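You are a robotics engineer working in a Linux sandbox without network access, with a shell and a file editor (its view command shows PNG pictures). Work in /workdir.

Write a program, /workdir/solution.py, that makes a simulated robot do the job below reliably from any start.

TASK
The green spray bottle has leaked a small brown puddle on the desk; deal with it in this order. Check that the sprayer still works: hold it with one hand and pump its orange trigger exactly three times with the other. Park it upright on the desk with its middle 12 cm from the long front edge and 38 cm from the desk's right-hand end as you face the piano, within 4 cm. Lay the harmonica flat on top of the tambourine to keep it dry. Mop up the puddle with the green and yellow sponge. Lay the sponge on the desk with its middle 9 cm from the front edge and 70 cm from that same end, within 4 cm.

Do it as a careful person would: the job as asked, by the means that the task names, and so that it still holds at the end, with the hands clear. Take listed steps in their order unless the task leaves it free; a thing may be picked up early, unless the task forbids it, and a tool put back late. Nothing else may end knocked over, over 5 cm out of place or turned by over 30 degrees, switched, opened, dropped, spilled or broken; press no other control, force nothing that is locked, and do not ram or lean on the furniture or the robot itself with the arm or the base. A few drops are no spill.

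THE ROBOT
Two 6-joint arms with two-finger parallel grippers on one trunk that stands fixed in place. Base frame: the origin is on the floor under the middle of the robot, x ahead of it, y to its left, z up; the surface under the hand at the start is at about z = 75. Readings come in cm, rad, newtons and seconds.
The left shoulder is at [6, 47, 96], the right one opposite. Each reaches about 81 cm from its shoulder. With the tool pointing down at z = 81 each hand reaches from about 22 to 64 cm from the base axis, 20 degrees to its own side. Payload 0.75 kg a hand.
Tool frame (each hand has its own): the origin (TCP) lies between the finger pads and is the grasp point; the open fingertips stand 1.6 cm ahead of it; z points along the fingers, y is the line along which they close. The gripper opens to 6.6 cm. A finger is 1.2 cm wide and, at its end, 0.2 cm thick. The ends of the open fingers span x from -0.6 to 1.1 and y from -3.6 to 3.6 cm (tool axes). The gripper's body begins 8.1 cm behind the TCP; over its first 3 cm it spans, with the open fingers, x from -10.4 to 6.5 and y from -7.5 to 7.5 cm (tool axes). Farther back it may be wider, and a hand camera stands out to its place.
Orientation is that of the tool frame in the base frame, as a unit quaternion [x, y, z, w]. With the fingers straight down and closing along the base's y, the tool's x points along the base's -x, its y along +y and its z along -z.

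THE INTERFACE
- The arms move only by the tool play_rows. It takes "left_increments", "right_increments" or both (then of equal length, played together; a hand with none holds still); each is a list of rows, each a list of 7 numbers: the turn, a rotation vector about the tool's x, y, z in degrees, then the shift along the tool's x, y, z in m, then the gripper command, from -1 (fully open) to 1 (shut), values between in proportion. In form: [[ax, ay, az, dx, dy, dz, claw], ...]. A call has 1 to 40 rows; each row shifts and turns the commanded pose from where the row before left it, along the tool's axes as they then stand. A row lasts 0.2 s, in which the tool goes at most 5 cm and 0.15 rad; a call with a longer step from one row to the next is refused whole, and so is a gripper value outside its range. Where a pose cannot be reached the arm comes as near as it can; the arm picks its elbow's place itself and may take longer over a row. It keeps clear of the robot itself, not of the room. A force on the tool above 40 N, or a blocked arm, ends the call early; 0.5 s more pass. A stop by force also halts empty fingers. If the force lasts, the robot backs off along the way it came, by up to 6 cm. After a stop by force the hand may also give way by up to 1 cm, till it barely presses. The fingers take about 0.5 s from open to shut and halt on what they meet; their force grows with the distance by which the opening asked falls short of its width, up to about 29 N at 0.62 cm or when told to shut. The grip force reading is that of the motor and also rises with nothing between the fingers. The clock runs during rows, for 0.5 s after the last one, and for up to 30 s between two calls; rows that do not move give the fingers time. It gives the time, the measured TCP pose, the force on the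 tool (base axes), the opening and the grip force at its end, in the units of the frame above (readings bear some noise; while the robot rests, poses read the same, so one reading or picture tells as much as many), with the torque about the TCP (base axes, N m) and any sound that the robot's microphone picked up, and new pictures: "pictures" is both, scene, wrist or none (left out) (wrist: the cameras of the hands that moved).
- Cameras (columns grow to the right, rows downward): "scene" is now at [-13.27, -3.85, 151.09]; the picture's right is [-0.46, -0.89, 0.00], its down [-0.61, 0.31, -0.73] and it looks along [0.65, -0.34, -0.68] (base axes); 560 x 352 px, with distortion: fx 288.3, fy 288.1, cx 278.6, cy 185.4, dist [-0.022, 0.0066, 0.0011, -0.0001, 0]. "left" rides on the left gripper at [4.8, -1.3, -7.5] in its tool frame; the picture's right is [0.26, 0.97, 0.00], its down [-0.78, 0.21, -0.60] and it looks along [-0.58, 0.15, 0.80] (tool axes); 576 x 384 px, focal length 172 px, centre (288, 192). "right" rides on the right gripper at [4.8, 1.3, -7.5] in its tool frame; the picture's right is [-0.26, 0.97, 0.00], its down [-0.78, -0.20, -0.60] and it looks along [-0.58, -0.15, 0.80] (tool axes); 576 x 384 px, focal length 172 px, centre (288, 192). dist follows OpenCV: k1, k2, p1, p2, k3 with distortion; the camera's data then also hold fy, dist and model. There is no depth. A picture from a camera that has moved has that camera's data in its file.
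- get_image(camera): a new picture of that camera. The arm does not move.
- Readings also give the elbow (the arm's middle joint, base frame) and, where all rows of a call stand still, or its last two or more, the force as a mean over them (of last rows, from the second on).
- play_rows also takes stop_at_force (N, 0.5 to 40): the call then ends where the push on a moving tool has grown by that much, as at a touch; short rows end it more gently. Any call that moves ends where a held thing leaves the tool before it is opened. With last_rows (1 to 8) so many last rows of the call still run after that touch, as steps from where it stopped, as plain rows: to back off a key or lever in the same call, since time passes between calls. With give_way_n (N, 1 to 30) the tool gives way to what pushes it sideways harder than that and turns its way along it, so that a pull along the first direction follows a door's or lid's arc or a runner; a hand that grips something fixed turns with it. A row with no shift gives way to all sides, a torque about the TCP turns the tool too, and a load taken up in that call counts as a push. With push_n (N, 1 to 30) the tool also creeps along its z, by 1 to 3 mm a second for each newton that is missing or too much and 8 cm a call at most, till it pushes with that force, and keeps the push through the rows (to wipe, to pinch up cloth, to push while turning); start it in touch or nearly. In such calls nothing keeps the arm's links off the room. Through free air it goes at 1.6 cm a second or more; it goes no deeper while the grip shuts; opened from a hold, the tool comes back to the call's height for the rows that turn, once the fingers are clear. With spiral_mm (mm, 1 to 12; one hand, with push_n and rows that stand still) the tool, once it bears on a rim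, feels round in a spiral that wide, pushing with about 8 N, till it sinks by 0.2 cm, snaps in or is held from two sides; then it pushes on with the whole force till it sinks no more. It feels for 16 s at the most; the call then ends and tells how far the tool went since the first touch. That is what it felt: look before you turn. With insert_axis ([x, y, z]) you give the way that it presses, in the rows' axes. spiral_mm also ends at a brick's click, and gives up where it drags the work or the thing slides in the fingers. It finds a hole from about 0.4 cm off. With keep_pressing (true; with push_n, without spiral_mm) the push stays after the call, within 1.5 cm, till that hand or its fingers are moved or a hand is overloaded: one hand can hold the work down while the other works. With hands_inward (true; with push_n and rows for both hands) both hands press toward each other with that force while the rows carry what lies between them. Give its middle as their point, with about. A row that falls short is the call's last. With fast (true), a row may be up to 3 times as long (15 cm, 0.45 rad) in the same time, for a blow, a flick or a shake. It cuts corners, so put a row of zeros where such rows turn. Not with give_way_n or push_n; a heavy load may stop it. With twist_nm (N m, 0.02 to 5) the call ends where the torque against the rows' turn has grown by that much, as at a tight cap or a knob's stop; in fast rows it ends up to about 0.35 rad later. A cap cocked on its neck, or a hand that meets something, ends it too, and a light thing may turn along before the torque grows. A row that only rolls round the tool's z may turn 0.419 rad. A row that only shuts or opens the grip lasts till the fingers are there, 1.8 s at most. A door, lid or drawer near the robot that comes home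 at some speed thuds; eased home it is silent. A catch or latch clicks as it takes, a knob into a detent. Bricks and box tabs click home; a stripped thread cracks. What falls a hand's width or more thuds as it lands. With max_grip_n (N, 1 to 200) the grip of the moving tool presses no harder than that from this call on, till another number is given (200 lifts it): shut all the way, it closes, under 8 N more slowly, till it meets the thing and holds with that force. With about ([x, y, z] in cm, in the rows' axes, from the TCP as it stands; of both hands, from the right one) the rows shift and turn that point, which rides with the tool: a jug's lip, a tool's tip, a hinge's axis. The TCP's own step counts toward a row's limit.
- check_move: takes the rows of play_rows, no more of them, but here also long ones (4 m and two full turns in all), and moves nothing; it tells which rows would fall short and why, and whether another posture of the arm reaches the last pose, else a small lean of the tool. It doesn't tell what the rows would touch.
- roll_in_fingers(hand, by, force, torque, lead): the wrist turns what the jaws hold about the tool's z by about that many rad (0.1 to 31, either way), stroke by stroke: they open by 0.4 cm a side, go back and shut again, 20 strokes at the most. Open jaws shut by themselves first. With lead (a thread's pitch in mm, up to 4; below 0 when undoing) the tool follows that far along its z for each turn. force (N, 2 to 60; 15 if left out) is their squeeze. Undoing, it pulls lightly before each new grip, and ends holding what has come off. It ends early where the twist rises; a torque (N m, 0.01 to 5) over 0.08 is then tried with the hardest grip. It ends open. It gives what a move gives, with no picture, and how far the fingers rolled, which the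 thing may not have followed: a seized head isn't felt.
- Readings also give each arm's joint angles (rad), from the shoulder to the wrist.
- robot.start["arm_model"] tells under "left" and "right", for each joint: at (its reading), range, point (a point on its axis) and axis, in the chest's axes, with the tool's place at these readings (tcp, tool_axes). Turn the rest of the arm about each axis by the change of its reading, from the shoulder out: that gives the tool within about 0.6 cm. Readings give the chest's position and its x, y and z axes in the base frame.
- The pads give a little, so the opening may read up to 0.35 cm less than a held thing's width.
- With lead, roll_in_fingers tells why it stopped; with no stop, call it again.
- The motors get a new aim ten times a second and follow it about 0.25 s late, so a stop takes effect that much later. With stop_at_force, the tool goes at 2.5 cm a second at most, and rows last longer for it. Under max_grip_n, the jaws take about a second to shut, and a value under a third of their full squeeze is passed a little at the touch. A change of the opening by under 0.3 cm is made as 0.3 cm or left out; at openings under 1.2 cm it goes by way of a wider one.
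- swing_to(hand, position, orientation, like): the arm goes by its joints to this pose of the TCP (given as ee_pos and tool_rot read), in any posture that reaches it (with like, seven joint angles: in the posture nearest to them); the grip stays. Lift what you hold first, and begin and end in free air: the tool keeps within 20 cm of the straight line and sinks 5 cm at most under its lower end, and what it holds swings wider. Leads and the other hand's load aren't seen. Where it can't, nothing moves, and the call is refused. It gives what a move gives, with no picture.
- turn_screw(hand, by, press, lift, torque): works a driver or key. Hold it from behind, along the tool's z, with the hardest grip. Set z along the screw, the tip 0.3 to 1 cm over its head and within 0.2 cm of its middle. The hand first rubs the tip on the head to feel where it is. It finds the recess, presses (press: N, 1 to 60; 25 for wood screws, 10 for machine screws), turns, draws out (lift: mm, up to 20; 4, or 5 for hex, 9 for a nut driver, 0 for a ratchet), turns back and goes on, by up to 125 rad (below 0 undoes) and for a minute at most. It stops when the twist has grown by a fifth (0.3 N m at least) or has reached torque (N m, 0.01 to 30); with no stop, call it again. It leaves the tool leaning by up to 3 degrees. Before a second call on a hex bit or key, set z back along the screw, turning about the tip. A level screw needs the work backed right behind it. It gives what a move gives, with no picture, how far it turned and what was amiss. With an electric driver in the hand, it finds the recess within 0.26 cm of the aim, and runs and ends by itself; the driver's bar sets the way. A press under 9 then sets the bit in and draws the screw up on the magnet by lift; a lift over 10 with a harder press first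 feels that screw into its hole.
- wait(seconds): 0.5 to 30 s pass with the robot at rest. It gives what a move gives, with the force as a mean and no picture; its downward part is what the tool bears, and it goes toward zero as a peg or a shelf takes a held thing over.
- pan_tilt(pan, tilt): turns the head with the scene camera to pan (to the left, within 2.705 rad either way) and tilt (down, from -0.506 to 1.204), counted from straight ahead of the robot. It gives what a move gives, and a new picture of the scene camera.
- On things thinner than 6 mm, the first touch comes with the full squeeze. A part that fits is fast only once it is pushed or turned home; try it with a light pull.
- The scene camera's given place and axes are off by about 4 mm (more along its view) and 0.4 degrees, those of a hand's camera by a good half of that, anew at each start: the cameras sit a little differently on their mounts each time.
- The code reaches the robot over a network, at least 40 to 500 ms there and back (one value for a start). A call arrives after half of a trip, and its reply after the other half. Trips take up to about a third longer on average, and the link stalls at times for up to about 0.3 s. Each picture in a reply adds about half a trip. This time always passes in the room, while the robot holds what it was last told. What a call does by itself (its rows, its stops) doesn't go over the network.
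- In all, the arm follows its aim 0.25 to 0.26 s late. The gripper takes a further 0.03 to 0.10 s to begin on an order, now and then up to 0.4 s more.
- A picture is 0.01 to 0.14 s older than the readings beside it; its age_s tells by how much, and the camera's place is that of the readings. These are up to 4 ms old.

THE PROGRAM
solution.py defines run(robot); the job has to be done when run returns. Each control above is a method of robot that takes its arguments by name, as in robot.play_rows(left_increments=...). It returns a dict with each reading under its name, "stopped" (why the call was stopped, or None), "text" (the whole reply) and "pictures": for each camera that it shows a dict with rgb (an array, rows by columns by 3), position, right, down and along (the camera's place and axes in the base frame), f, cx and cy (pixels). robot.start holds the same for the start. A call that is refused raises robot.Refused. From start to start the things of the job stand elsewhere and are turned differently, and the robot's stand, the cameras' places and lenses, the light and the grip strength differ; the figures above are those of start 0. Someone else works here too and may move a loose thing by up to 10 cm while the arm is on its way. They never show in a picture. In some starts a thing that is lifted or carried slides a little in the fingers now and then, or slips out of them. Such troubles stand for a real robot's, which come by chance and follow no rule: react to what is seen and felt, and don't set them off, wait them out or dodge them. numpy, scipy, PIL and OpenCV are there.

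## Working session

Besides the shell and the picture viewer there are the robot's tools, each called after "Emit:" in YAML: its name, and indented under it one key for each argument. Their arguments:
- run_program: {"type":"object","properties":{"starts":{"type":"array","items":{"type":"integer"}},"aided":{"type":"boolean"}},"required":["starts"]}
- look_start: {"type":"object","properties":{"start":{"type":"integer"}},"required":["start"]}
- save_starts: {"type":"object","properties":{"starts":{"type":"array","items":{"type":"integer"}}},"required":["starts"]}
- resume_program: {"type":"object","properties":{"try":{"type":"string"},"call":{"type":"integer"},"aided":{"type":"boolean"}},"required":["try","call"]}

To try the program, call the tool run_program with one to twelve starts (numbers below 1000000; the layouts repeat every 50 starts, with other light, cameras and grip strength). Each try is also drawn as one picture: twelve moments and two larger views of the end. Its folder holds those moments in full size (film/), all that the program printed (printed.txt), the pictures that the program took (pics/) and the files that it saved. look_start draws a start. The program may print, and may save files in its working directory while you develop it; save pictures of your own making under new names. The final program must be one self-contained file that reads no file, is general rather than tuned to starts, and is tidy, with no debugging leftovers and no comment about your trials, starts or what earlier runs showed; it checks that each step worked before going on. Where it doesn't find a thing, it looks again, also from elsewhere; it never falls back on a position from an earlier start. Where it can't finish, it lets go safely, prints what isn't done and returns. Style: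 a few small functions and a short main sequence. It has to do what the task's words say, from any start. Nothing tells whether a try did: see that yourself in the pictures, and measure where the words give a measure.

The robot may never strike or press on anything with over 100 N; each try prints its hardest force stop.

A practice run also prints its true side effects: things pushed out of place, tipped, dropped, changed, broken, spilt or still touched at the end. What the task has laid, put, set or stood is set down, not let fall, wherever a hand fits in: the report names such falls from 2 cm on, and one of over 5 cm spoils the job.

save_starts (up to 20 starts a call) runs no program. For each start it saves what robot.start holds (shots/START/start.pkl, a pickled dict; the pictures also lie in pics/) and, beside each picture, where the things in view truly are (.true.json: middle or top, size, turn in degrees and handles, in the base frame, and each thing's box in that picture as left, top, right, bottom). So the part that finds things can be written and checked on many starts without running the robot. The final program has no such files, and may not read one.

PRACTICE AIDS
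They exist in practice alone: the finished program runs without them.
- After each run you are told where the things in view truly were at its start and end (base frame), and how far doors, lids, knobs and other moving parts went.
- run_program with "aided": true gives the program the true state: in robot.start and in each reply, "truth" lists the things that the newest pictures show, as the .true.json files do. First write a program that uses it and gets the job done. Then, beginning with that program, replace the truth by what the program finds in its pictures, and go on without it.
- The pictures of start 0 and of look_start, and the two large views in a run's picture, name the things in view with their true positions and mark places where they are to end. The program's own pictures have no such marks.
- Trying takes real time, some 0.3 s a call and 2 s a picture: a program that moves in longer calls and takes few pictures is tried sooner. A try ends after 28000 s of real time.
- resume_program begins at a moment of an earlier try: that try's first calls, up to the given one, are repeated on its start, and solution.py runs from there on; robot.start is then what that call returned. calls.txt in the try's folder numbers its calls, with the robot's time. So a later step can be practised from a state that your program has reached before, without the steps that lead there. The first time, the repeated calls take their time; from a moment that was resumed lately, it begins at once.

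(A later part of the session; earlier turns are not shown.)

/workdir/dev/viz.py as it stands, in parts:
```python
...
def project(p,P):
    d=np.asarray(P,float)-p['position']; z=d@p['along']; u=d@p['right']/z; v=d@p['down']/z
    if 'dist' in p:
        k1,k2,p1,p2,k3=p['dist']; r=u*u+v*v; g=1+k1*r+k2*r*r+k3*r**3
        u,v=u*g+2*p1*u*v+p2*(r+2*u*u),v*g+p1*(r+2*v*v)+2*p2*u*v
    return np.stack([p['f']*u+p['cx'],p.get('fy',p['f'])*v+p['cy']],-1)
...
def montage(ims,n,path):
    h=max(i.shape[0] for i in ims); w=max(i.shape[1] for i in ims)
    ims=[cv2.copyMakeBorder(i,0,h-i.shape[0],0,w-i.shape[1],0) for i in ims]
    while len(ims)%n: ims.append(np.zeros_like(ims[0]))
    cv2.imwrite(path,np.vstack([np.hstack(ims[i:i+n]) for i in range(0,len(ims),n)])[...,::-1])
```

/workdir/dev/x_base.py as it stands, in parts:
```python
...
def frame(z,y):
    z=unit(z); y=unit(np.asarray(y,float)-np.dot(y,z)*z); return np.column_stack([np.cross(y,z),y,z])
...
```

View /workdir/tmp/a.png

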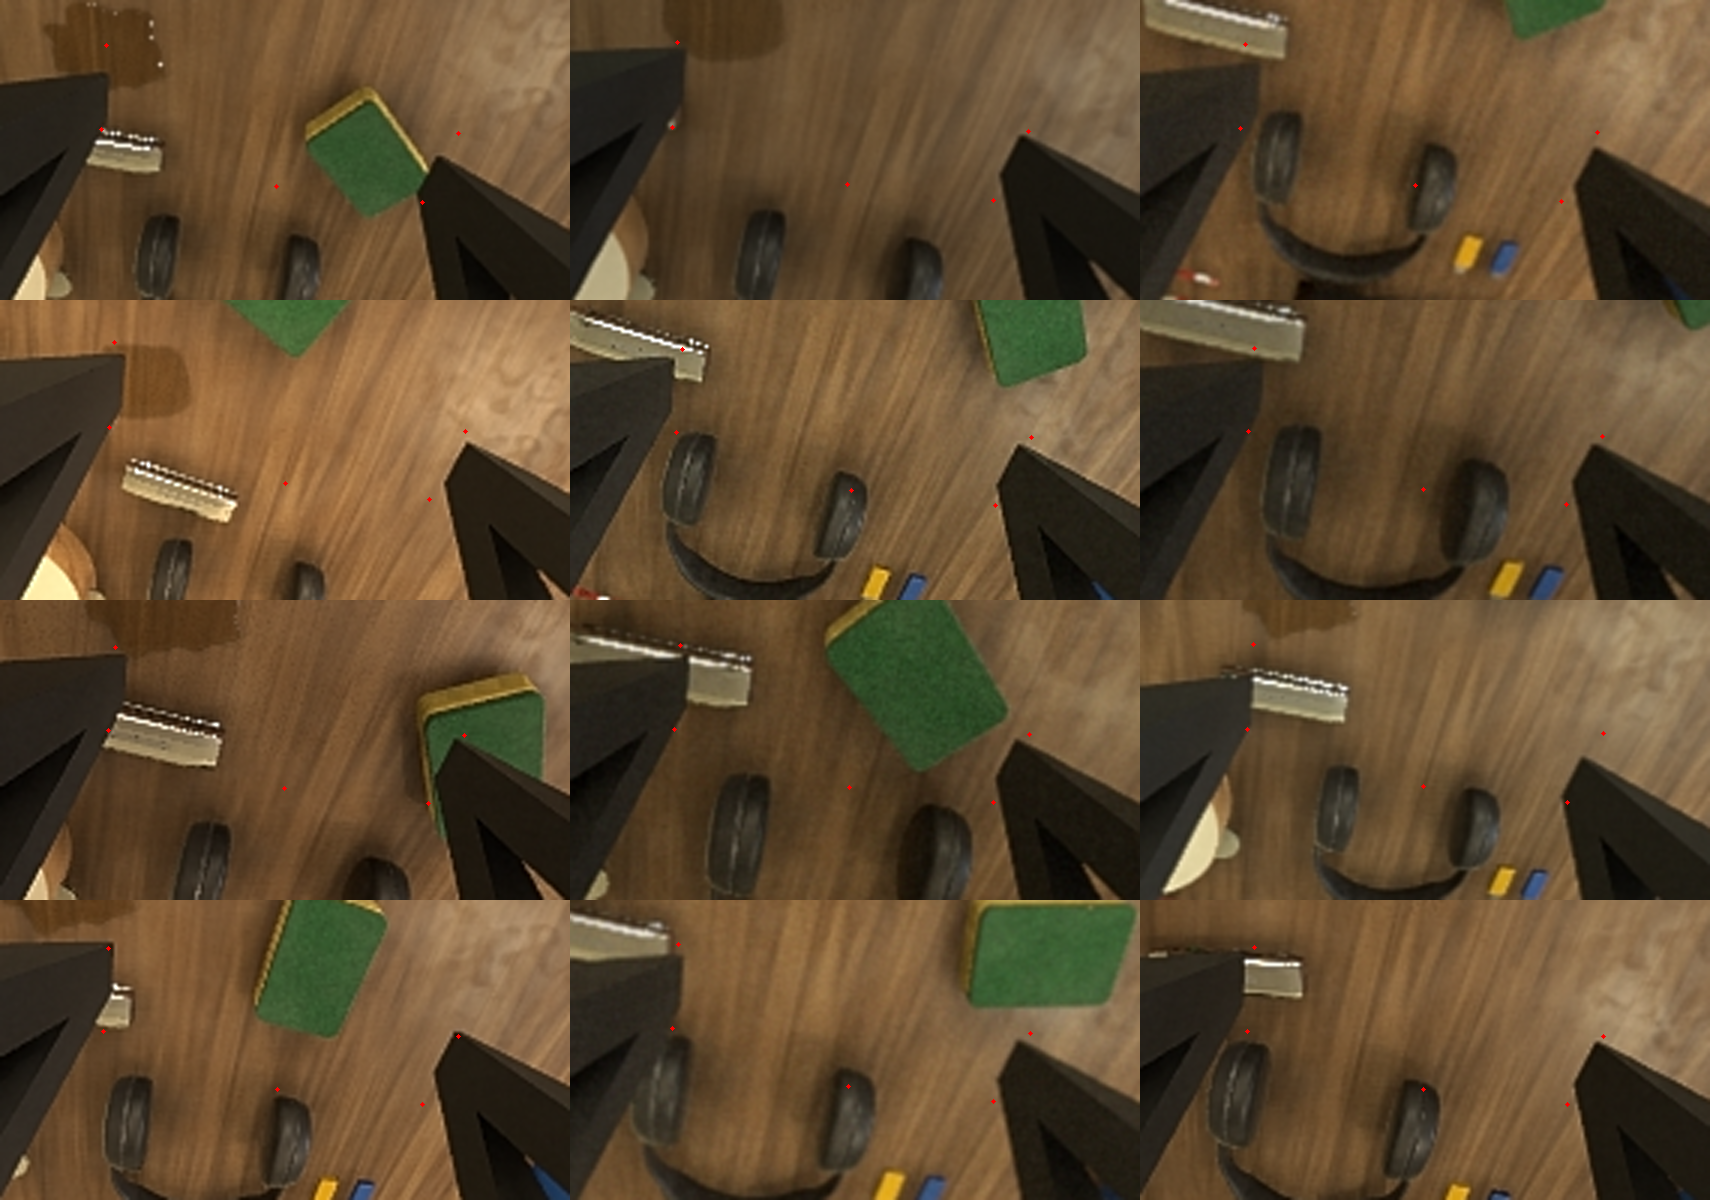

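```bash
cd /workdir; python3 -c "import matplotlib; print(matplotlib.__version__)"; cat > dev/c1.py <<'EOF'
import sys; sys.path.insert(0,'dev')
from viz import *; import json
def truth(s):
    th={}
    for c in ['scene','left','right']:
        for t in json.load(open(f'shots/{s}/pics/000_{c}.true.json'))['things']: th[t['name']]=t
    return th
if __name__=='__main__':
  rows=[]
  for s in range(30):
    d=pickle.load(open(f'shots/{s}/start.pkl','rb')); p=d['pictures']['scene']; th=truth(s)
    def col(P,r=1):
        u,v=np.round(project(p,P)).astype(int); return np.median(p['rgb'][v-r:v+r+1,u-r:u+r+1].reshape(-1,3),0)
    X,Y=np.meshgrid(np.arange(26,45.),np.arange(-40,25.)); uv=np.round(project(p,np.stack([X,Y,75+0*X],-1))).astype(int).reshape(-1,2)
    uv=uv[(uv[:,0]>0)&(uv[:,1]<352)]
    wood=np.median(p['rgb'][uv[:,1],uv[:,0]],0)
    b=np.array(th['plant mister']['centre']); 
    sp=col(np.array(th['sponge']['centre'])+[0,0,1.6]); bo=col(b+[0,0,-2]); hd=col(b+[0,0,11],0); ta=col(np.array(th['tambourine']['centre'])+[-3,3,2.4]); ha=col(np.array(th['harmonica']['centre'])+[0.5,0,1],0)
    g=np.array([120,88,52])/wood
    f=lambda c:'%3d %3d %3d'%tuple(c*g)
    if s%2==0: print(s,'wood',wood,'| sp',f(sp),'| bot',f(bo),'| head',f(hd),'| tam',f(ta),'| harm',f(ha))
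EOF
python3 dev/c1.py
```

```text
0 wood [101.  77.  44.] | sp  61  93  53 | bot  54 110  42 | head 139 123  94 | tam 242 212 159 | harm 152 133  93
2 wood [107.  80.  47.] | sp  66 100  57 | bot 171 105  12 | head 198 181 149 | tam 231 205 153 | harm 174 156 112
4 wood [109.  84.  47.] | sp  67 100  58 | bot  55 112  47 | head 258 234 203 | tam 222 196 148 | harm 193 172 133
6 wood [100.  73.  44.] | sp  60  96  53 | bot  51 110  43 | head 243 229 186 | tam 238 218 158 | harm 166 153 113
8 wood [99. 76. 45.] | sp  56  90  50 | bot  54 116  45 | head 244 225 189 | tam 238 211 159 | harm 161 147 109
10 wood [110.  87.  51.] | sp  66  98  56 | bot  62 121  53 | head 219 192 154 | tam 244 212 163 | harm 125 101  68
12 wood [103.  76.  45.] | sp  61  93  53 | bot  46  98  35 | head 220 200 164 | tam 233 209 154 | harm 170 152 114
14 wood [120.  92.  54.] | sp  67  97  55 | bot  53 105  42 | head 249 222 186 | tam 243 210 158 | harm 176 149 111
16 wood [101.  78.  46.] | sp  60  91  51 | bot  57 116  48 | head 238 214 180 | tam 245 212 162 | harm 161 139 103
18 wood [97. 74. 41.] | sp  59  91  52 | bot  55 112  48 | head 249 222 191 | tam 262 224 176 | harm 184 156 121
20 wood [119.  87.  51.] | sp  62  94  54 | bot  48 101  36 | head 204 191 153 | tam 154 140 106 | harm 189 172 130
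22 wood [82. 61. 35.] | sp  58  90  52 | bot  42  92  31 | head 266 251 215 | tam 245 223 172 | harm 156 141 102
24 wood [96. 71. 40.] | sp  62  95  54 | bot 122 116  32 | head 248 231 200 | tam 242 215 165 | harm 192 172 139
26 wood [105.  81.  46.] | sp  65  98  57 | bot  57 116  48 | head 205 181 144 | tam 250 215 166 | harm  57  42  16
28 wood [106.  79.  47.] | sp  61  92  50 | bot  52 113  44 | head 215 194 157 | tam 251 221 165 | harm 196 168 123Traceback (most recent call last):
  File "<string>", line 1, in <module>
    import matplotlib; print(matplotlib.__version__)
    ^^^^^^^^^^^^^^^^^
ModuleNotFoundError: No module named 'matplotlib'
```

```bash
cd /workdir; cat > dev/p1_head.py <<'EOF'
"""Test the sprayer, park it, lay the harmonica on the tambourine, mop the puddle, lay the sponge down.

Lengths are in cm and in the base frame. A pose is a pair (position, rotation matrix).
"""
from collections import namedtuple

import cv2
import numpy as np
from scipy import ndimage
from scipy.spatial.transform import Rotation

DESK = 75.0
UP = np.array([0.0, 0.0, 1.0])
WOOD = np.array([120.0, 88.0, 52.0])    # pictures are balanced so that the desk has this colour


class Trouble(Exception):
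    """A step that cannot be done."""


# ---------------------------------------------------------------- geometry

def unit(v):
    return np.asarray(v, float) / np.linalg.norm(v)


def turn(degrees):
    return Rotation.from_rotvec(np.array(degrees, float), degrees=True).as_matrix()


def yawed(degrees):
    return turn(UP * degrees)


def heading(v):
    return np.degrees(np.arctan2(v[1], v[0]))


def slant(rot):
    """The angle in degrees between a thing's z axis and the vertical."""
    return np.degrees(np.arccos(np.clip(rot[2, 2], -1, 1)))


def levelling(rot):
    """The least turn that makes a thing's z axis vertical."""
    return Rotation.align_vectors([UP], [rot[:, 2]])[0].as_matrix()


def chain(a, b):
    return a[0] + a[1] @ b[0], a[1] @ b[1]


def inverse(pose):
    return -pose[1].T @ pose[0], pose[1].T


def shifted(pose, by):
    return pose[0] + by, pose[1]


def on_desk(xy, yaw=0.0, height=0.0):
    return np.array([xy[0], xy[1], DESK + height]), yawed(yaw)


# ---------------------------------------------------------------- the things, as convex parts of one colour

Shape = namedtuple("Shape", "name parts colour height span")


def rings(*levels):
    angles = np.linspace(0, 2 * np.pi, 20, endpoint=False)
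    return np.array([(a * np.cos(t), b * np.sin(t), z) for a, b, z in levels for t in angles])


def slab(half_width, *profile):
    return np.array([(x, y, z) for x, z in profile for y in (-half_width, half_width)])


def block(half_length, half_width, low, high, corner=0.0):
    return np.array([(i * (half_length - a), j * (half_width - corner + a), z)
                     for i in (-1, 1) for j in (-1, 1) for a in (0, corner) for z in (low, high)])


BOTTLE = Shape("spray bottle", [
    ("leaf", rings((3.5, 2.3, 0), (3.9, 2.6, 1), (3.9, 2.6, 8.8), (1.4, 1.4, 14.0))),
    ("leaf", rings((1.35, 1.35, 14.0), (1.33, 1.33, 16.5))),
    ("orange", rings((1.63, 1.63, 16.5), (1.63, 1.63, 18.5))),
    ("orange", rings((1.1, 1.1, 18.5), (1.1, 1.1, 19.7))),
    ("orange", slab(0.55, (3.3, 20.2), (4.3, 20.2), (4.7, 17.3), (3.85, 17.3))),
    ("orange", slab(0.55, (3.85, 17.3), (4.7, 17.3), (4.3, 15.4), (3.65, 15.4))),
    ("orange", slab(0.85, (4.7, 20.2), (6.1, 20.2), (6.1, 22.0), (4.7, 22.0))),
    ("white", slab(1.2, (-1.5, 19.7), (-2.9, 21.3), (-2.4, 22.2), (-1.7, 22.5), (4.7, 22.5), (4.7, 20.4), (1.3, 19.7))),
    ("white", slab(1.2, (-3.5, 18.7), (-3.1, 18.4), (-1.5, 19.7), (-2.6, 21.9))),
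], "leaf", 6.0, 5.0)
SPONGE = Shape("sponge", [
    ("yellow", block(4.5, 3.0, 0, 2.4, 0.3)),
    ("moss", block(4.5, 3.0, 2.4, 3.2, 0.3)),
], "moss", 3.0, 5.0)
HARMONICA = Shape("harmonica", [
    ("wood", block(6.6, 3.0, 0, 1.0)),
    ("metal", block(5.1, 1.4, 0, 2.1)),
], "metal", 1.2, 3.0)
TAMBOURINE = Shape("tambourine", [("skin", rings((8.9, 8.9, 4.8)))], "skin", 4.8, 14.0)


# ---------------------------------------------------------------- seeing

def ramp(x, zero, one):
    return np.clip((x - zero) / (one - zero), 0, 1)


class View:
    """A picture with its camera, and how well each pixel suits each colour (-1 to 1; 0 where a finger may hide it)."""

    def __init__(self, picture, gain=None):
        self.camera = picture
        self.origin = np.array(picture["position"], float)
        self.axes = np.array([picture["right"], picture["down"], picture["along"]], float)
        self.rgb = cv2.GaussianBlur(np.asarray(picture["rgb"], np.float32), (0, 0), 0.6) + 1
        if gain is None:
            desk = self.sample(self.rgb, grid((26, 46), (-40, 30), 0.5)).reshape(-1, 3)
            gain = WOOD / np.median(desk[desk[:, 0] > 1.6 * desk[:, 2]], axis=0)
        self.gain = gain
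        self.rgb = (self.rgb * gain).astype(np.float32)
        red, green, blue = np.log(self.rgb).transpose(2, 0, 1)
        warm, cool, light = red - green, blue - green, self.rgb.max(axis=2)
        dark = ramp(light, 70, 50) * ramp(warm, -0.25, -0.1) * ramp(cool, -0.65, -0.45)
        wood = ramp(warm, 0.17, 0.25) * ramp(cool, -0.33, -0.43) * ramp(cool, -1.25, -1.05) * ramp(light, 35, 55)
        verdant = ramp(warm, 0.05, -0.15) * ramp(light, 15, 30)
        pale = ramp(warm, 0.24, 0.18) * ramp(warm, -0.2, -0.05) * ramp(cool, -0.46, -0.36)
        suits = {
            "leaf": verdant * (0.5 + 0.5 * ramp(cool, -0.6, -0.75)),
            "moss": verdant * ramp(cool, -0.95, -0.75),
            "orange": ramp(warm, 0.25, 0.35) * ramp(cool, -0.85, -1.15),
            "yellow": ramp(warm, 0.36, 0.26) * ramp(warm, -0.05, 0.1) * ramp(cool, -0.65, -0.85),
            "white": pale * ramp(light, 80, 110) * (0.5 + 0.5 * ramp(cool, -0.28, -0.2)),
            "skin": pale * ramp(light, 150, 190),
            "metal": pale * ramp(light, 50, 80),
            "wood": wood,
        }
        self.dark = dark
        self.scores = {colour: ((2 * s - 1) * (1 - dark)).astype(np.float32) for colour, s in suits.items()}

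    def project(self, points):
        x, y, z = np.moveaxis((points - self.origin) @ self.axes.T, -1, 0)
        x, y = x / np.maximum(z, 0.5), y / np.maximum(z, 0.5)
        camera = self.camera
        if "dist" in camera:
            k1, k2, p1, p2, k3 = camera["dist"]
            r = np.minimum(x * x + y * y, 4)
            radial = 1 + r * (k1 + r * (k2 + r * k3))
            x, y = x * radial + 2 * p1 * x * y + p2 * (r + 2 * x * x), y * radial + p1 * (r + 2 * y * y) + 2 * p2 * x * y
        return np.stack([camera["f"] * x + camera["cx"], camera.get("fy", camera["f"]) * y + camera["cy"]], -1) - 0.5

    def sample(self, image, points):
        return cv2.remap(image, self.project(points).astype(np.float32), None, cv2.INTER_LINEAR)


def grid(xs, ys, step, height=0.0):
    x, y = np.meshgrid(np.arange(*xs, step), np.arange(*ys, step), indexing="ij")
    return np.stack([x, y, np.full(x.shape, DESK + height)], -1)


def matcher(view, shape, near, margin):
    """A function that draws the shape at a pose close to near, and gives how well its colours meet the picture's."""
    colours = [colour for colour, _ in shape.parts]
    vertices = np.vstack([points for _, points in shape.parts])
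    cuts = np.cumsum([len(points) for _, points in shape.parts])[:-1]
    middles = np.array([points.mean(axis=0) for _, points in shape.parts])
    reach = view.project((near[0] + vertices @ near[1].T)[:, None] + block(margin, margin, -margin, margin)).reshape(-1, 2)
    low = np.clip(reach.min(axis=0), 0, view.rgb.shape[1::-1])
    size = np.clip(reach.max(axis=0), 0, view.rgb.shape[1::-1]) - low + 1
    zoom = np.clip(260 / size.max(), 0.7, 5)
    crop = np.column_stack([np.eye(2), -low]) * zoom
    layers = {colour: cv2.warpAffine(view.scores[colour], crop, tuple((size * zoom + 1).astype(int).tolist()))
              for colour in set(colours)}
    labels = {colour: k + 1 for k, colour in enumerate(layers)}

    def match(pose):
        outlines = np.split(((view.project(pose[0] + vertices @ pose[1].T) - low) * zoom * 16).astype(np.int32), cuts)
        depth = np.linalg.norm(pose[0] + middles @ pose[1].T - view.origin, axis=1)
        canvas = np.zeros(layers[colours[0]].shape, np.uint8)
        for k in np.argsort(-depth):
            cv2.fillConvexPoly(canvas, cv2.convexHull(outlines[k]), labels[colours[k]], shift=4)
        total = area = 0.0
        for colour, layer in layers.items():
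            mask = cv2.compare(canvas, labels[colour], cv2.CMP_EQ)
            count = cv2.countNonZero(mask)
            weight = WEIGHT.get(colour, 1.0)
            total, area = total + weight * count * cv2.mean(layer, mask)[0], area + weight * count
        return total / zoom ** 2, area / zoom ** 2
    return match


WEIGHT = {"orange": 3.0, "wood": 0.5}


def minimise(cost, size, rounds):
    """An evolution strategy; the unknowns are scaled to be about one."""
    random = np.random.default_rng(0)
    mean, spread = np.zeros(size), np.eye(size)
    for _ in range(rounds):
        tries = random.multivariate_normal(mean, spread, 36)
        best = tries[np.argsort([cost(t) for t in tries])[:9]]
        spread = 0.55 * spread + 0.45 * (best - mean).T @ (best - mean) / len(best)
        mean = best.mean(axis=0)
    return mean


def fit(view, shape, guess, doubt, rounds=30):
    """Refine a pose that is uncertain by doubt (cm along x, y, z, degrees about them); gives it with its quality."""
    doubt = np.array(doubt, float)
    free = np.flatnonzero(doubt)
    match = matcher(view, shape, guess, 1 + 1.5 * doubt[:3].max())
    pivot = guess[1] @ np.vstack([points for _, points in shape.parts]).mean(axis=0)
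    area = match(guess)[1] + 1

    def pose_of(x):
        change = np.zeros(6)
        change[free] = x * doubt[free]
        rot = turn(change[3:])
        return guess[0] + change[:3] + pivot - rot @ pivot, rot @ guess[1]
    pose = pose_of(minimise(lambda x: 0.002 * x @ x - match(pose_of(x))[0] / area, len(free), rounds))
    total, area = match(pose)
    return pose, total / (area + 1)


def search(view, shape, height=0.0):
    """The best pose of an upright thing anywhere on the near part of the desk, with its quality."""
    spots = grid((14, 76), (-60, 56), 0.5, shape.height + height)
    score = ndimage.uniform_filter(view.sample(view.scores[shape.colour], spots), int(2 * shape.span))
    score -= 0.5 * ndimage.uniform_filter(score, int(6 * shape.span))
    peaks = np.argwhere(score == ndimage.maximum_filter(score, 11))
    guesses = []
    for i, j in sorted(peaks, key=lambda peak: -score[tuple(peak)])[:25]:
        match = matcher(view, shape, on_desk(spots[i, j], 0, height), 5)
        poses = [on_desk(spots[i, j], yaw, height) for yaw in range(0, 360, 20)]
        guesses += [(total / (area + 1), pose) for pose in poses for total, area in [match(pose)]]
    guesses.sort(key=lambda guess: -guess[0])
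    fits = [fit(view, shape, pose, (1, 1, 0, 0, 0, 15), 6) for _, pose in guesses[:10]]
    return fit(view, shape, max(fits, key=lambda found: found[1])[0], (0.7, 0.7, 0, 0, 0, 8), 14)
EOF
cat > dev/t1.py <<'EOF'
import sys,time; sys.path.insert(0,'dev')
from viz import *; from c1 import truth
from p1_head import *
def true_pose(t):
    n=t['name']
    if n=='sponge':
        c=np.array(t['corners']); e=[c[1]-c[0],c[2]-c[1]]; e=max(e,key=lambda v:np.linalg.norm(v[:2]))
        return on_desk(t['centre'],heading(e))
    if n=='plant mister':
        R=yawed(t['yaw']+180); return on_desk(np.array(t['centre'])-1.15*R[:,0],t['yaw']+180)
    return on_desk(t['centre'],t['yaw'])
def draw(im,view,shape,pose,col=(255,0,255),z=1,o=(0,0)):
    for c,p in shape.parts:
        h=cv2.convexHull((((view.project(pose[0]+p@pose[1].T)-o+.5)*z-.5)*16).astype(np.int32)); cv2.polylines(im,[h],True,col,1,cv2.LINE_AA,4)
SH={'plant mister':BOTTLE,'sponge':SPONGE,'harmonica':HARMONICA,'tambourine':TAMBOURINE}
if __name__=='__main__':
  for s in range(0,30):
    d=pickle.load(open(f'shots/{s}/start.pkl','rb')); v=View(d['pictures']['scene']); th=truth(s); out=f'{s:2d}'
    t0=time.time()
    for n,sh in SH.items():
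        p,q=search(v,sh); tp=true_pose(th[n]); m=360 if sh is BOTTLE else 180
        out+=' | %s %5.1f %5.1f %4.0f q%.2f'%(n[:4],*(p[0]-tp[0])[:2],0 if sh is TAMBOURINE else (heading(p[1][:,0])-heading(tp[1][:,0])+m/2)%m-m/2,q)
    print(out,'%.1fs'%(time.time()-t0))
EOF
python3 dev/t1.py
```

```text
 0 | plan  -0.2   1.1   -4 q0.54 | spon  -0.1   1.2    0 q0.68 | harm   0.7  53.3  -82 q0.93 | tamb  -0.8   2.2    0 q0.65 2.7s
 1 | plan  -0.2   0.1   -1 q0.52 | spon   0.0   0.3    0 q0.86 | harm  10.7  -4.2  -28 q0.68 | tamb  -1.0   0.6    0 q0.66 3.2s
 2 | plan  -0.8  -0.1   -0 q0.47 | spon  -0.8  -0.2   -1 q0.80 | harm   8.6 -13.7  -13 q0.67 | tamb  -2.1   0.2    0 q0.70 3.2s
 3 | plan   0.1   0.1   13 q0.32 | spon   0.4  -0.2   -1 q0.73 | harm  10.3 -43.1   11 q0.63 | tamb  -0.0   0.5    0 q0.51 3.1s
 4 | plan  -0.7  -0.5   -0 q0.58 | spon  -0.2  -0.5   -0 q0.84 | harm  -0.2  -0.6    0 q0.73 | tamb  -1.7  -0.5    0 q0.87 3.0s
 5 | plan   0.1  -0.0    1 q0.58 | spon   0.3   0.0   -1 q0.76 | harm  10.6 -10.9  -28 q0.67 | tamb  -0.7   0.3    0 q1.00 3.0s
 6 | plan   0.4   0.2   -2 q0.40 | spon   1.1   0.1   -1 q0.77 | harm  10.5 -14.4   -2 q0.68 | tamb  -0.1   0.7    0 q0.83 3.2s
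 7 | plan  -1.0   0.1    3 q0.54 | spon  -1.0   0.3   -1 q0.66 | harm   9.4  -9.9  -33 q0.67 | tamb  -2.3   0.3    0 q1.00 3.0s
 8 | plan  -0.1   0.5    2 q0.53 | spon   0.3  -0.1    2 q0.75 | harm   9.6 -12.1  -15 q0.67 | tamb  -0.8   1.2    0 q0.93 3.0s
 9 | plan   0.1   0.3   -6 q0.57 | spon   0.3   0.1    1 q0.74 | harm  11.3  -9.9  -34 q0.68 | tamb  -0.6   0.9    0 q0.55 3.2s
10 | plan  -1.4   0.4    3 q0.63 | spon  -1.3  -0.7    1 q0.64 | harm  -1.2  -0.2    1 q0.61 | tamb  -2.4   0.6    0 q0.83 3.2s
11 | plan   0.2  -0.3   -3 q0.59 | spon   0.3  -0.6   -1 q0.77 | harm   8.9 -16.4  -29 q0.68 | tamb  -1.0   0.0    0 q0.97 3.3s
12 | plan   0.0   0.7    5 q0.40 | spon   0.3   0.2    1 q0.72 | harm  10.5 -43.0  -17 q0.66 | tamb   0.1   1.5    0 q0.92 3.2s
13 | plan   0.8   0.5   -3 q0.54 | spon   0.6   0.4    1 q0.79 | harm  12.3  -9.8  -31 q0.70 | tamb   0.6   1.3    0 q0.93 3.3s
14 | plan  -0.9   0.4   -1 q0.61 | spon  -1.0   0.3    1 q0.79 | harm   9.8  -8.4    3 q0.67 | tamb  -1.5   1.3    0 q1.00 3.0s
15 | plan  -0.2  -0.2    0 q0.57 | spon   0.5  -0.5    0 q0.75 | harm  10.1 -11.6   -2 q0.69 | tamb  -0.9  -0.3    0 q1.00 3.2s
16 | plan  -0.5  -0.3   -7 q0.48 | spon  -0.1  -0.2   -2 q0.71 | harm   0.3  -0.6   -1 q0.72 | tamb  -1.2  -0.3    0 q1.00 3.2s
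17 | plan  -0.1   0.4    9 q0.30 | spon   0.0   0.4    1 q0.80 | harm  11.1 -37.7  -17 q0.64 | tamb  -0.1   1.7    0 q0.48 3.1s
18 | plan  -0.6   0.2   -2 q0.54 | spon  -0.9  -0.4    0 q0.64 | harm   5.8 -20.2  -11 q0.66 | tamb  -1.6  -0.4    0 q1.00 3.1s
19 | plan  -0.4   0.5    4 q0.48 | spon  -0.6   0.6    1 q0.85 | harm  10.9  -8.1  -41 q0.64 | tamb  -2.3   0.7    0 q0.87 3.0s
20 | plan   0.5  -0.5  -96 q0.24 | spon  -0.1  -0.5   -1 q0.67 | harm  -0.3  -0.3    1 q0.70 | tamb  -1.2   0.7    0 q0.27 3.1s
21 | plan  -0.5   0.0   -0 q0.55 | spon  -0.4   0.3    1 q0.83 | harm   9.2 -37.9  -18 q0.64 | tamb  -1.4   0.9    0 q0.89 3.0s
22 | plan   0.1  -0.5    1 q0.42 | spon   0.0  -0.6    1 q0.74 | harm  10.2 -38.4  -17 q0.64 | tamb  -0.0   0.8    0 q0.71 3.1s
23 | plan  -0.0   0.5   -1 q0.57 | spon  -0.5   0.6    1 q0.76 | harm   9.2 -13.6   -1 q0.66 | tamb  -1.2   1.1    0 q1.00 3.3s
24 | plan  -0.5   0.2   -0 q0.55 | spon  -0.3   0.3   -1 q0.78 | harm   9.3 -19.2  -15 q0.68 | tamb  -1.6   0.4    0 q1.00 3.3s
25 | plan   0.2  -0.6    7 q0.46 | spon   0.3  -0.3    1 q0.77 | harm  12.7  -2.5   20 q0.70 | tamb  -0.3  -0.0    0 q1.00 3.3s
26 | plan  -0.9   0.3    0 q0.54 | spon  -0.6   0.3   -1 q0.66 | harm   7.3 -17.4  -13 q0.67 | tamb  -1.7   0.5    0 q1.00 3.1s
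27 | plan   1.1   0.3    5 q0.36 | spon   1.1   0.6   -0 q0.67 | harm  11.1 -37.7  -21 q0.65 | tamb   1.7   1.7    0 q0.87 3.2s
28 | plan  -0.6   0.1   -4 q0.41 | spon  -0.5  -0.4    2 q0.62 | harm  13.2  -4.3   19 q0.67 | tamb  -1.3  -0.5    0 q1.00 3.2s
29 | plan  -0.4  -0.1   -0 q0.52 | spon  -0.2  -0.5    2 q0.64 | harm  10.8 -21.0    9 q0.67 | tamb  -0.4  -0.4    0 q1.00 3.1s
```

```bash
cd /workdir; cat > dev/t2.py <<'EOF'
import sys,time; sys.path.insert(0,'dev')
from t1 import *
th=truth(0); ims=[]
def crop(v,sh,pose,size=330):
    uv=v.project(pose[0]+np.vstack([p for _,p in sh.parts])@pose[1].T); lo=np.clip(uv.min(0),0,[576,384])-12; hi=np.clip(uv.max(0),0,[576,384])+12
    z=size/(hi-lo).max(); im=cv2.warpAffine(v.camera['rgb'],np.column_stack([np.eye(2)*z,(-lo+.5)*z-.5]),(size,size),flags=cv2.INTER_CUBIC)
    draw(im,v,sh,pose,z=z,o=lo); return im
if __name__=='__main__':
  for run,tag in (('003','side'),('004','cal')):
    st,log=pickle.load(open(f'runs/{run}_start0/log.pkl','rb'))
    gain={h:View(st['pictures'][h]).gain for h in ('left','right')}
    for t,r,c in log:
        if 'left_ee_pos' in r: last=r
        if t!=tag: continue
        h,p=list(r['pictures'].items())[0]; v=View(p,gain[h]); n='sponge' if (tag,h)==('cal','left') else 'plant mister'
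        tp=true_pose(th[n]); t0=time.time(); pose,q=fit(v,SH[n],tp,(1,1,1,4,4,4))
        E=tp[1]@pose[1].T; tcp=np.array(last[h+'_ee_pos']); mid=np.array([0,0,3. if n=='sponge' else 19])
        true_tcp=tp[0]+tp[1]@mid-E@(pose[0]+pose[1]@mid-tcp); Rt=Rotation.from_quat(last[h+'_tool_rot']).as_matrix(); e=Rotation.from_matrix(E).as_rotvec(degrees=True)
        print(h[0],'q%.2f'%q,'E',e,'in tool',Rt.T@e,'tcp err',true_tcp-tcp,np.round(last[h+'_joint angles'],1)[[0,4,6]],'%.1fs'%(time.time()-t0))
        ims.append(crop(v,SH[n],pose))
  montage([ims[i] for i in (0,1,2,3,4,5,6,7,10,12,15,16,17,19,20)],5,'tmp/a.png')
EOF
python3 dev/t2.py
```

```text
l q0.24 E [ 3.09 -2.25  0.25] in tool [-0.25  2.56  2.84] tcp err [-1.88  0.36 -0.39] [ 0.8  2.5 -2.8] 0.4s
l q0.25 E [ 5.36 -2.16 -1.01] in tool [1.06 4.8  3.21] tcp err [-1.68  1.18 -0.1 ] [ 0.9  2.6 -2.8] 0.3s
l q0.31 E [ 5.06 -2.59 -7.62] in tool [7.67 4.38 3.52] tcp err [-0.6   0.82 -0.44] [ 1.   2.6 -2.8] 0.4s
l q0.30 E [ 5.16 -2.34  2.41] in tool [-2.56  4.54  3.29] tcp err [-2.05  0.74 -0.41] [ 1.   2.6 -2.7] 0.4s
l q0.08 E [-0.04 -3.03 -0.82] in tool [ 0.81 -0.67  2.95] tcp err [-1.29 -0.49 -0.88] [ 1.   2.6 -2.8] 0.5s
l q0.96 E [ 1.53  5.8  -4.6 ] in tool [-1.59  5.75  4.65] tcp err [ 2.04 -0.95  0.06] [0.7 0.  0.7] 0.3s
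l q0.95 E [ 1.84  7.38 -4.93] in tool [-1.87  7.35  4.96] tcp err [ 1.43 -0.87  0.38] [0.7 0.  0.7] 0.3s
l q0.89 E [ 0.62  1.28 -5.16] in tool [0.43 1.35 5.16] tcp err [ 0.54 -0.46 -0.06] [ 0.7  0.  -0.1] 0.3s
l q0.90 E [ 1.63  0.3  -4.78] in tool [0.26 1.68 4.76] tcp err [ 0.52 -0.73 -0.18] [ 0.7  0.  -0.8] 0.3s
l q0.98 E [-0.38  0.74 -5.05] in tool [ 0.26 -0.74  5.06] tcp err [ 0.71 -0.56 -0.37] [ 0.7  0.  -1.6] 0.3s
l q0.92 E [ 2.53 -1.35 -4.56] in tool [-0.85 -2.82  4.51] tcp err [-0.08 -1.08 -0.4 ] [ 0.7 -0.   1.5] 0.3s
l q0.94 E [-2.57 -0.64 -4.74] in tool [0.71 2.51 4.76] tcp err [ 0.11 -0.31 -0.3 ] [ 0.7 -0.   2.3] 0.3s
l q0.43 E [ 0.37 -2.61 -3.54] in tool [-0.44 -2.69  3.46] tcp err [-0.84 -0.78  0.23] [0.7 0.  0.7] 0.3s
l q0.47 E [ 1.76 -3.15 -4.63] in tool [-1.79 -3.24  4.56] tcp err [-0.94 -0.91 -1.01] [ 1. -0.  1.] 0.3s
l q0.92 E [ 1.07 -3.68 -4.76] in tool [-1.25 -3.87  4.56] tcp err [-0.75 -0.48 -0.62] [ 0.8 -0.   0.8] 0.3s
r q0.42 E [1.94 1.03 1.61] in tool [-1.93  1.04 -1.62] tcp err [0.13 0.41 0.28] [0.8 0.  0.8] 0.4s
r q0.40 E [ 0.96  0.26 -0.43] in tool [-0.86 -0.49  0.43] tcp err [-0.3   0.73  0.27] [ 0.8 -0.   0. ] 0.4s
r q0.38 E [ 1.02  0.27 -1.11] in tool [-0.28 -1.01  1.11] tcp err [-0.62  0.51  0.56] [ 0.8  0.  -0.8] 0.4s
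r q0.39 E [ 0.75  0.05 -2.02] in tool [ 0.49 -0.56  2.02] tcp err [-0.66  0.31  0.83] [ 0.8  0.  -1.6] 0.4s
r q0.54 E [2.71 0.57 0.77] in tool [-1.53  2.31 -0.76] tcp err [-0.11  0.31  0.67] [0.8 0.  1.6] 0.4s
r q0.61 E [2.43 2.42 1.56] in tool [ 2.41  2.45 -1.55] tcp err [0.37 0.09 0.49] [0.8 0.  2.4] 0.4s
r q0.28 E [ 1.53 -1.05 -4.37] in tool [-1.54 -1.06  4.36] tcp err [-1.92  0.38  1.2 ] [0.5 0.  0.5] 0.4s
r q0.10 E [ 1.66  6.05 -9.42] in tool [-1.55  5.93  9.51] tcp err [-2.46 -1.1   2.06] [0.5 0.  0.5] 0.3s
r q0.90 E [-1.37 11.58  1.43] in tool [ 1.31 11.6  -1.35] tcp err [ 1.66 -1.51 -1.65] [0.3 0.  0.3] 0.3s
```

View /workdir/tmp/a.png

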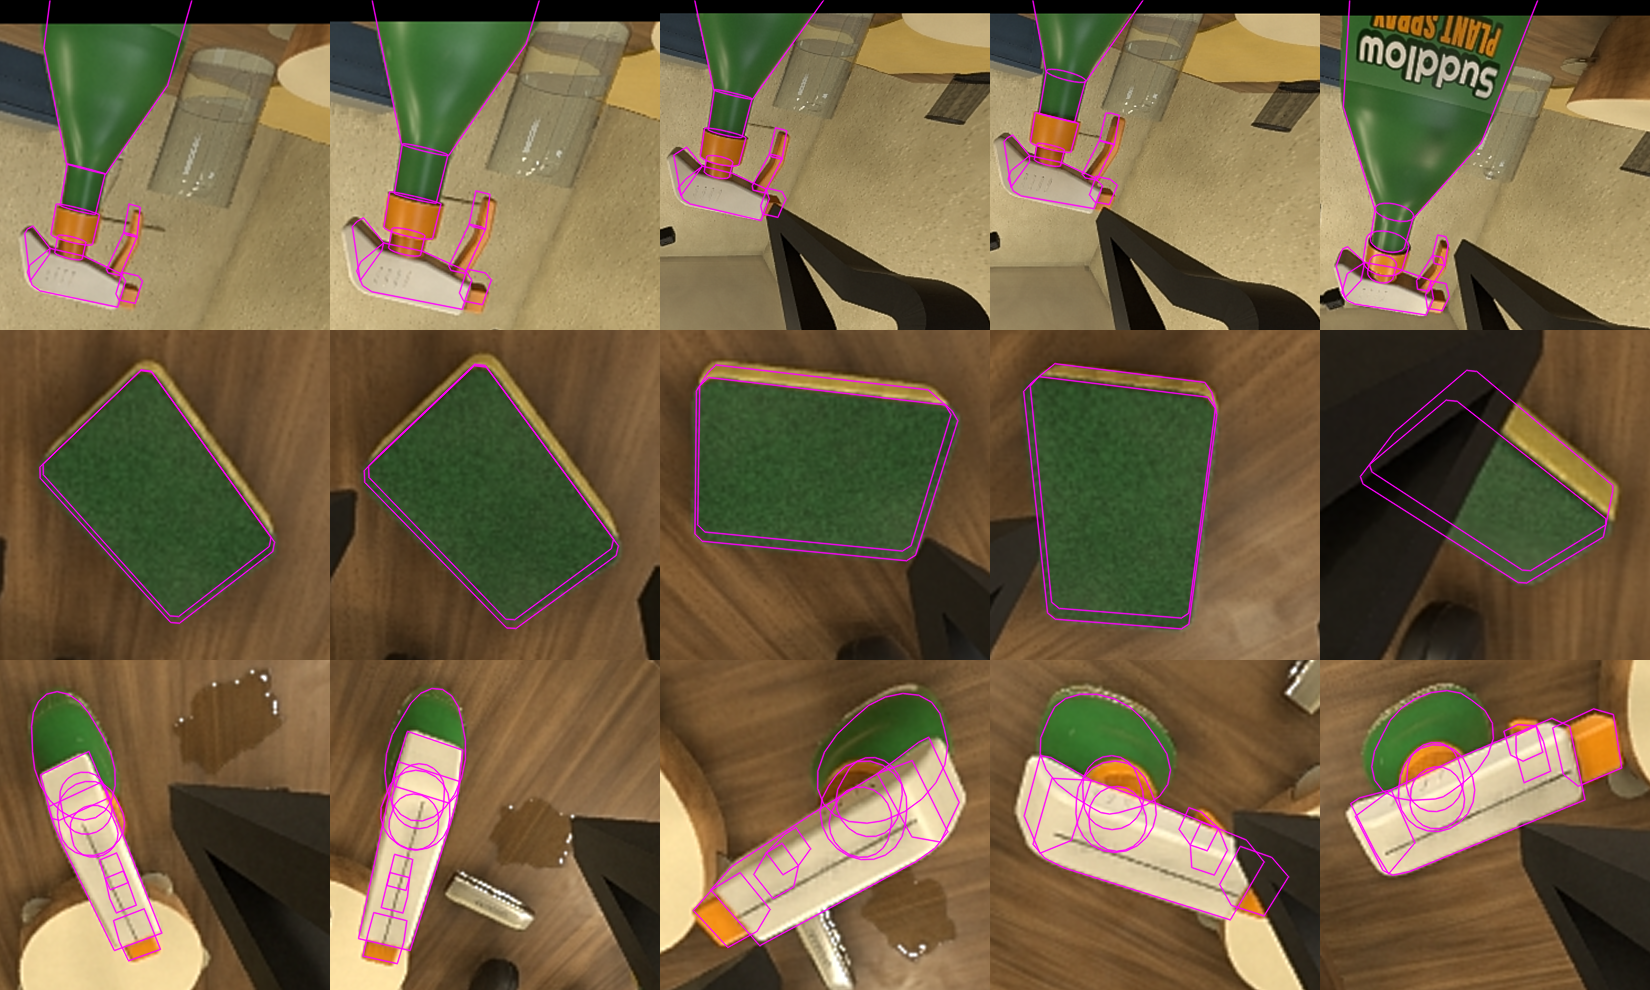

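```bash
cd /workdir; cat > dev/t3.py <<'EOF'
import sys,time; sys.path.insert(0,'dev')
from t1 import *
ims=[]
for s in range(30):
    d=pickle.load(open(f'shots/{s}/start.pkl','rb')); v=View(d['pictures']['scene']); th=truth(s)
    t=th['desk front strip']['top']; ex,ey=t[0]-13.5,t[1]-115
    g=grid((ex-3,ex+30),(ey+48,ey+84),1/7)[::-1,::-1]
    im=np.clip(v.sample(v.rgb,g)*1.4,0,255).astype(np.uint8); cv2.putText(im,str(s),(2,12),0,0.5,(255,255,255)); ims.append(im)
montage(ims,6,'tmp/a.png')
EOF
python3 dev/t3.py
```

```text
(no output)
```

View /workdir/tmp/a.png

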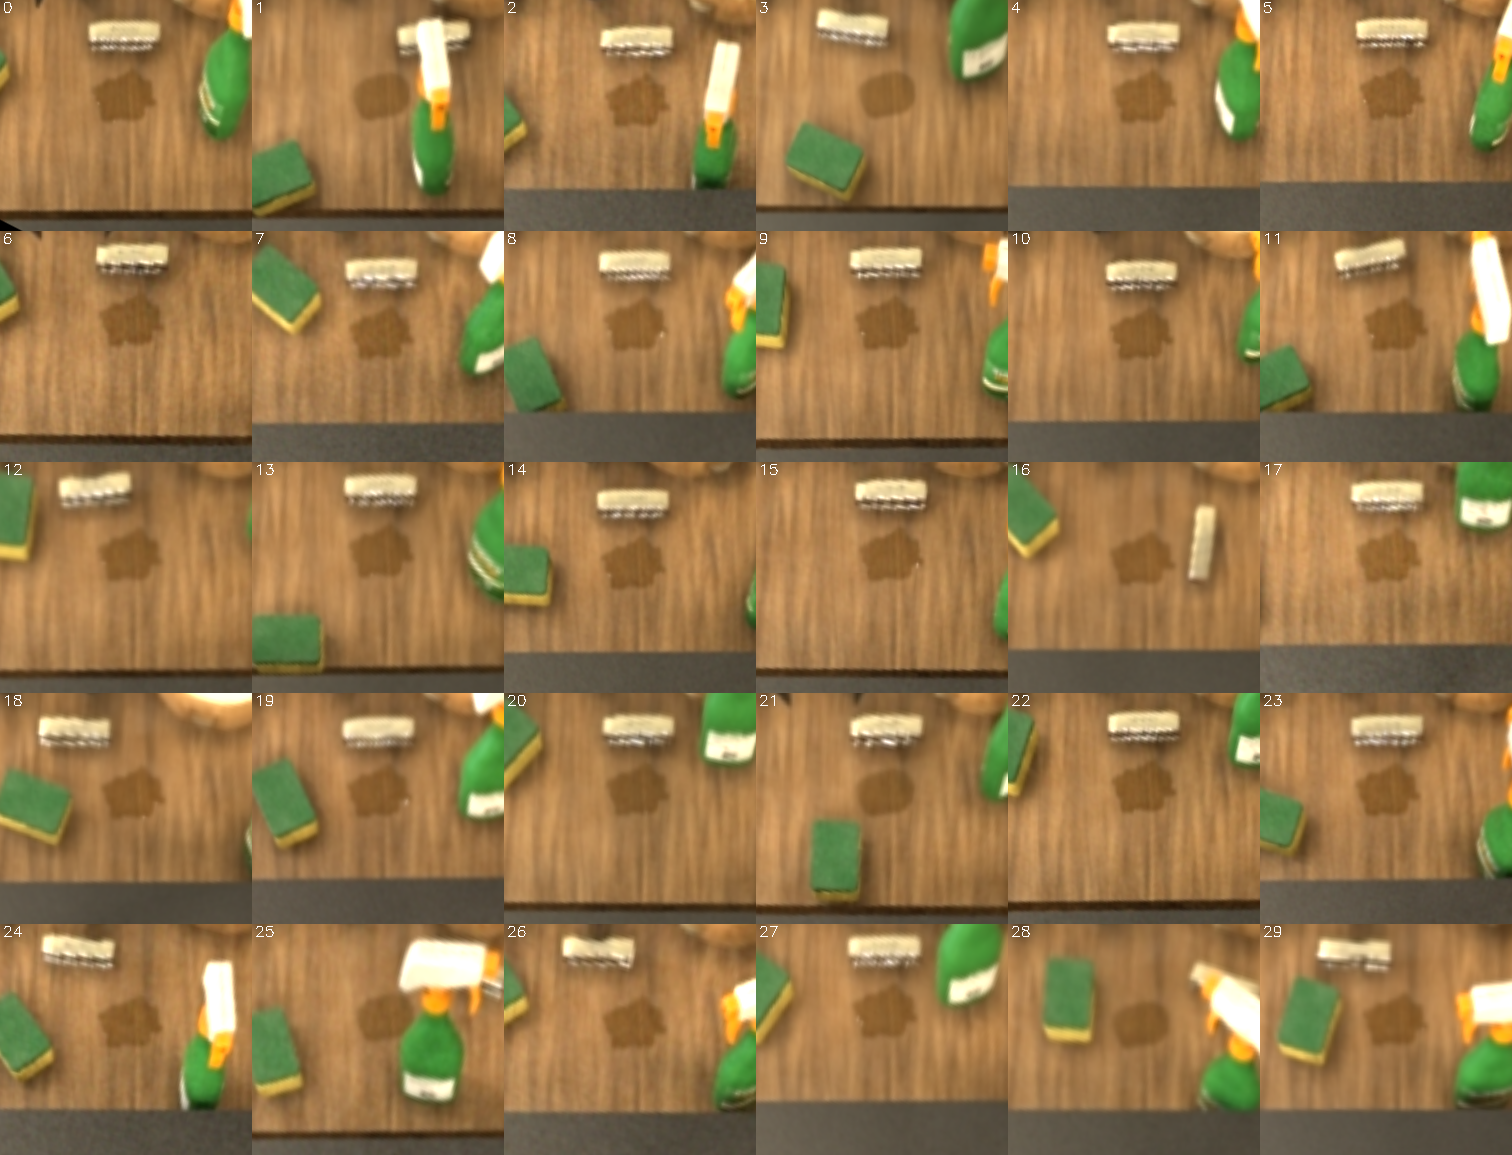

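```bash
cd /workdir; cat > dev/t4.py <<'EOF'
import sys,time; sys.path.insert(0,'dev')
from t1 import *
ims=[]
for s,c in ((0,'left'),(8,'left'),(24,'left'),(2,'right'),(19,'right'),(9,'right')):
    d=pickle.load(open(f'shots/{s}/start.pkl','rb')); v=View(d['pictures'][c]); th=truth(s)
    im=d['pictures'][c]['rgb'].copy(); ex=th['desk front strip']['top'][0]-13.5
    for x,z,col in ((ex,75,(255,0,0)),(18,83.3,(0,255,0)),(19.8,79,(0,255,255))):
        for y in range(-40,60,5):
            cv2.circle(im,tuple(v.project(np.array([x,y,z])).astype(int).tolist()),1,col,-1)
    cv2.putText(im,f'{s} {ex}',(2,12),0,0.5,(255,255,255)); ims.append(im[:250])
montage(ims,3,'tmp/a.png')
EOF
python3 dev/t4.py
```

```text
(no output)
```

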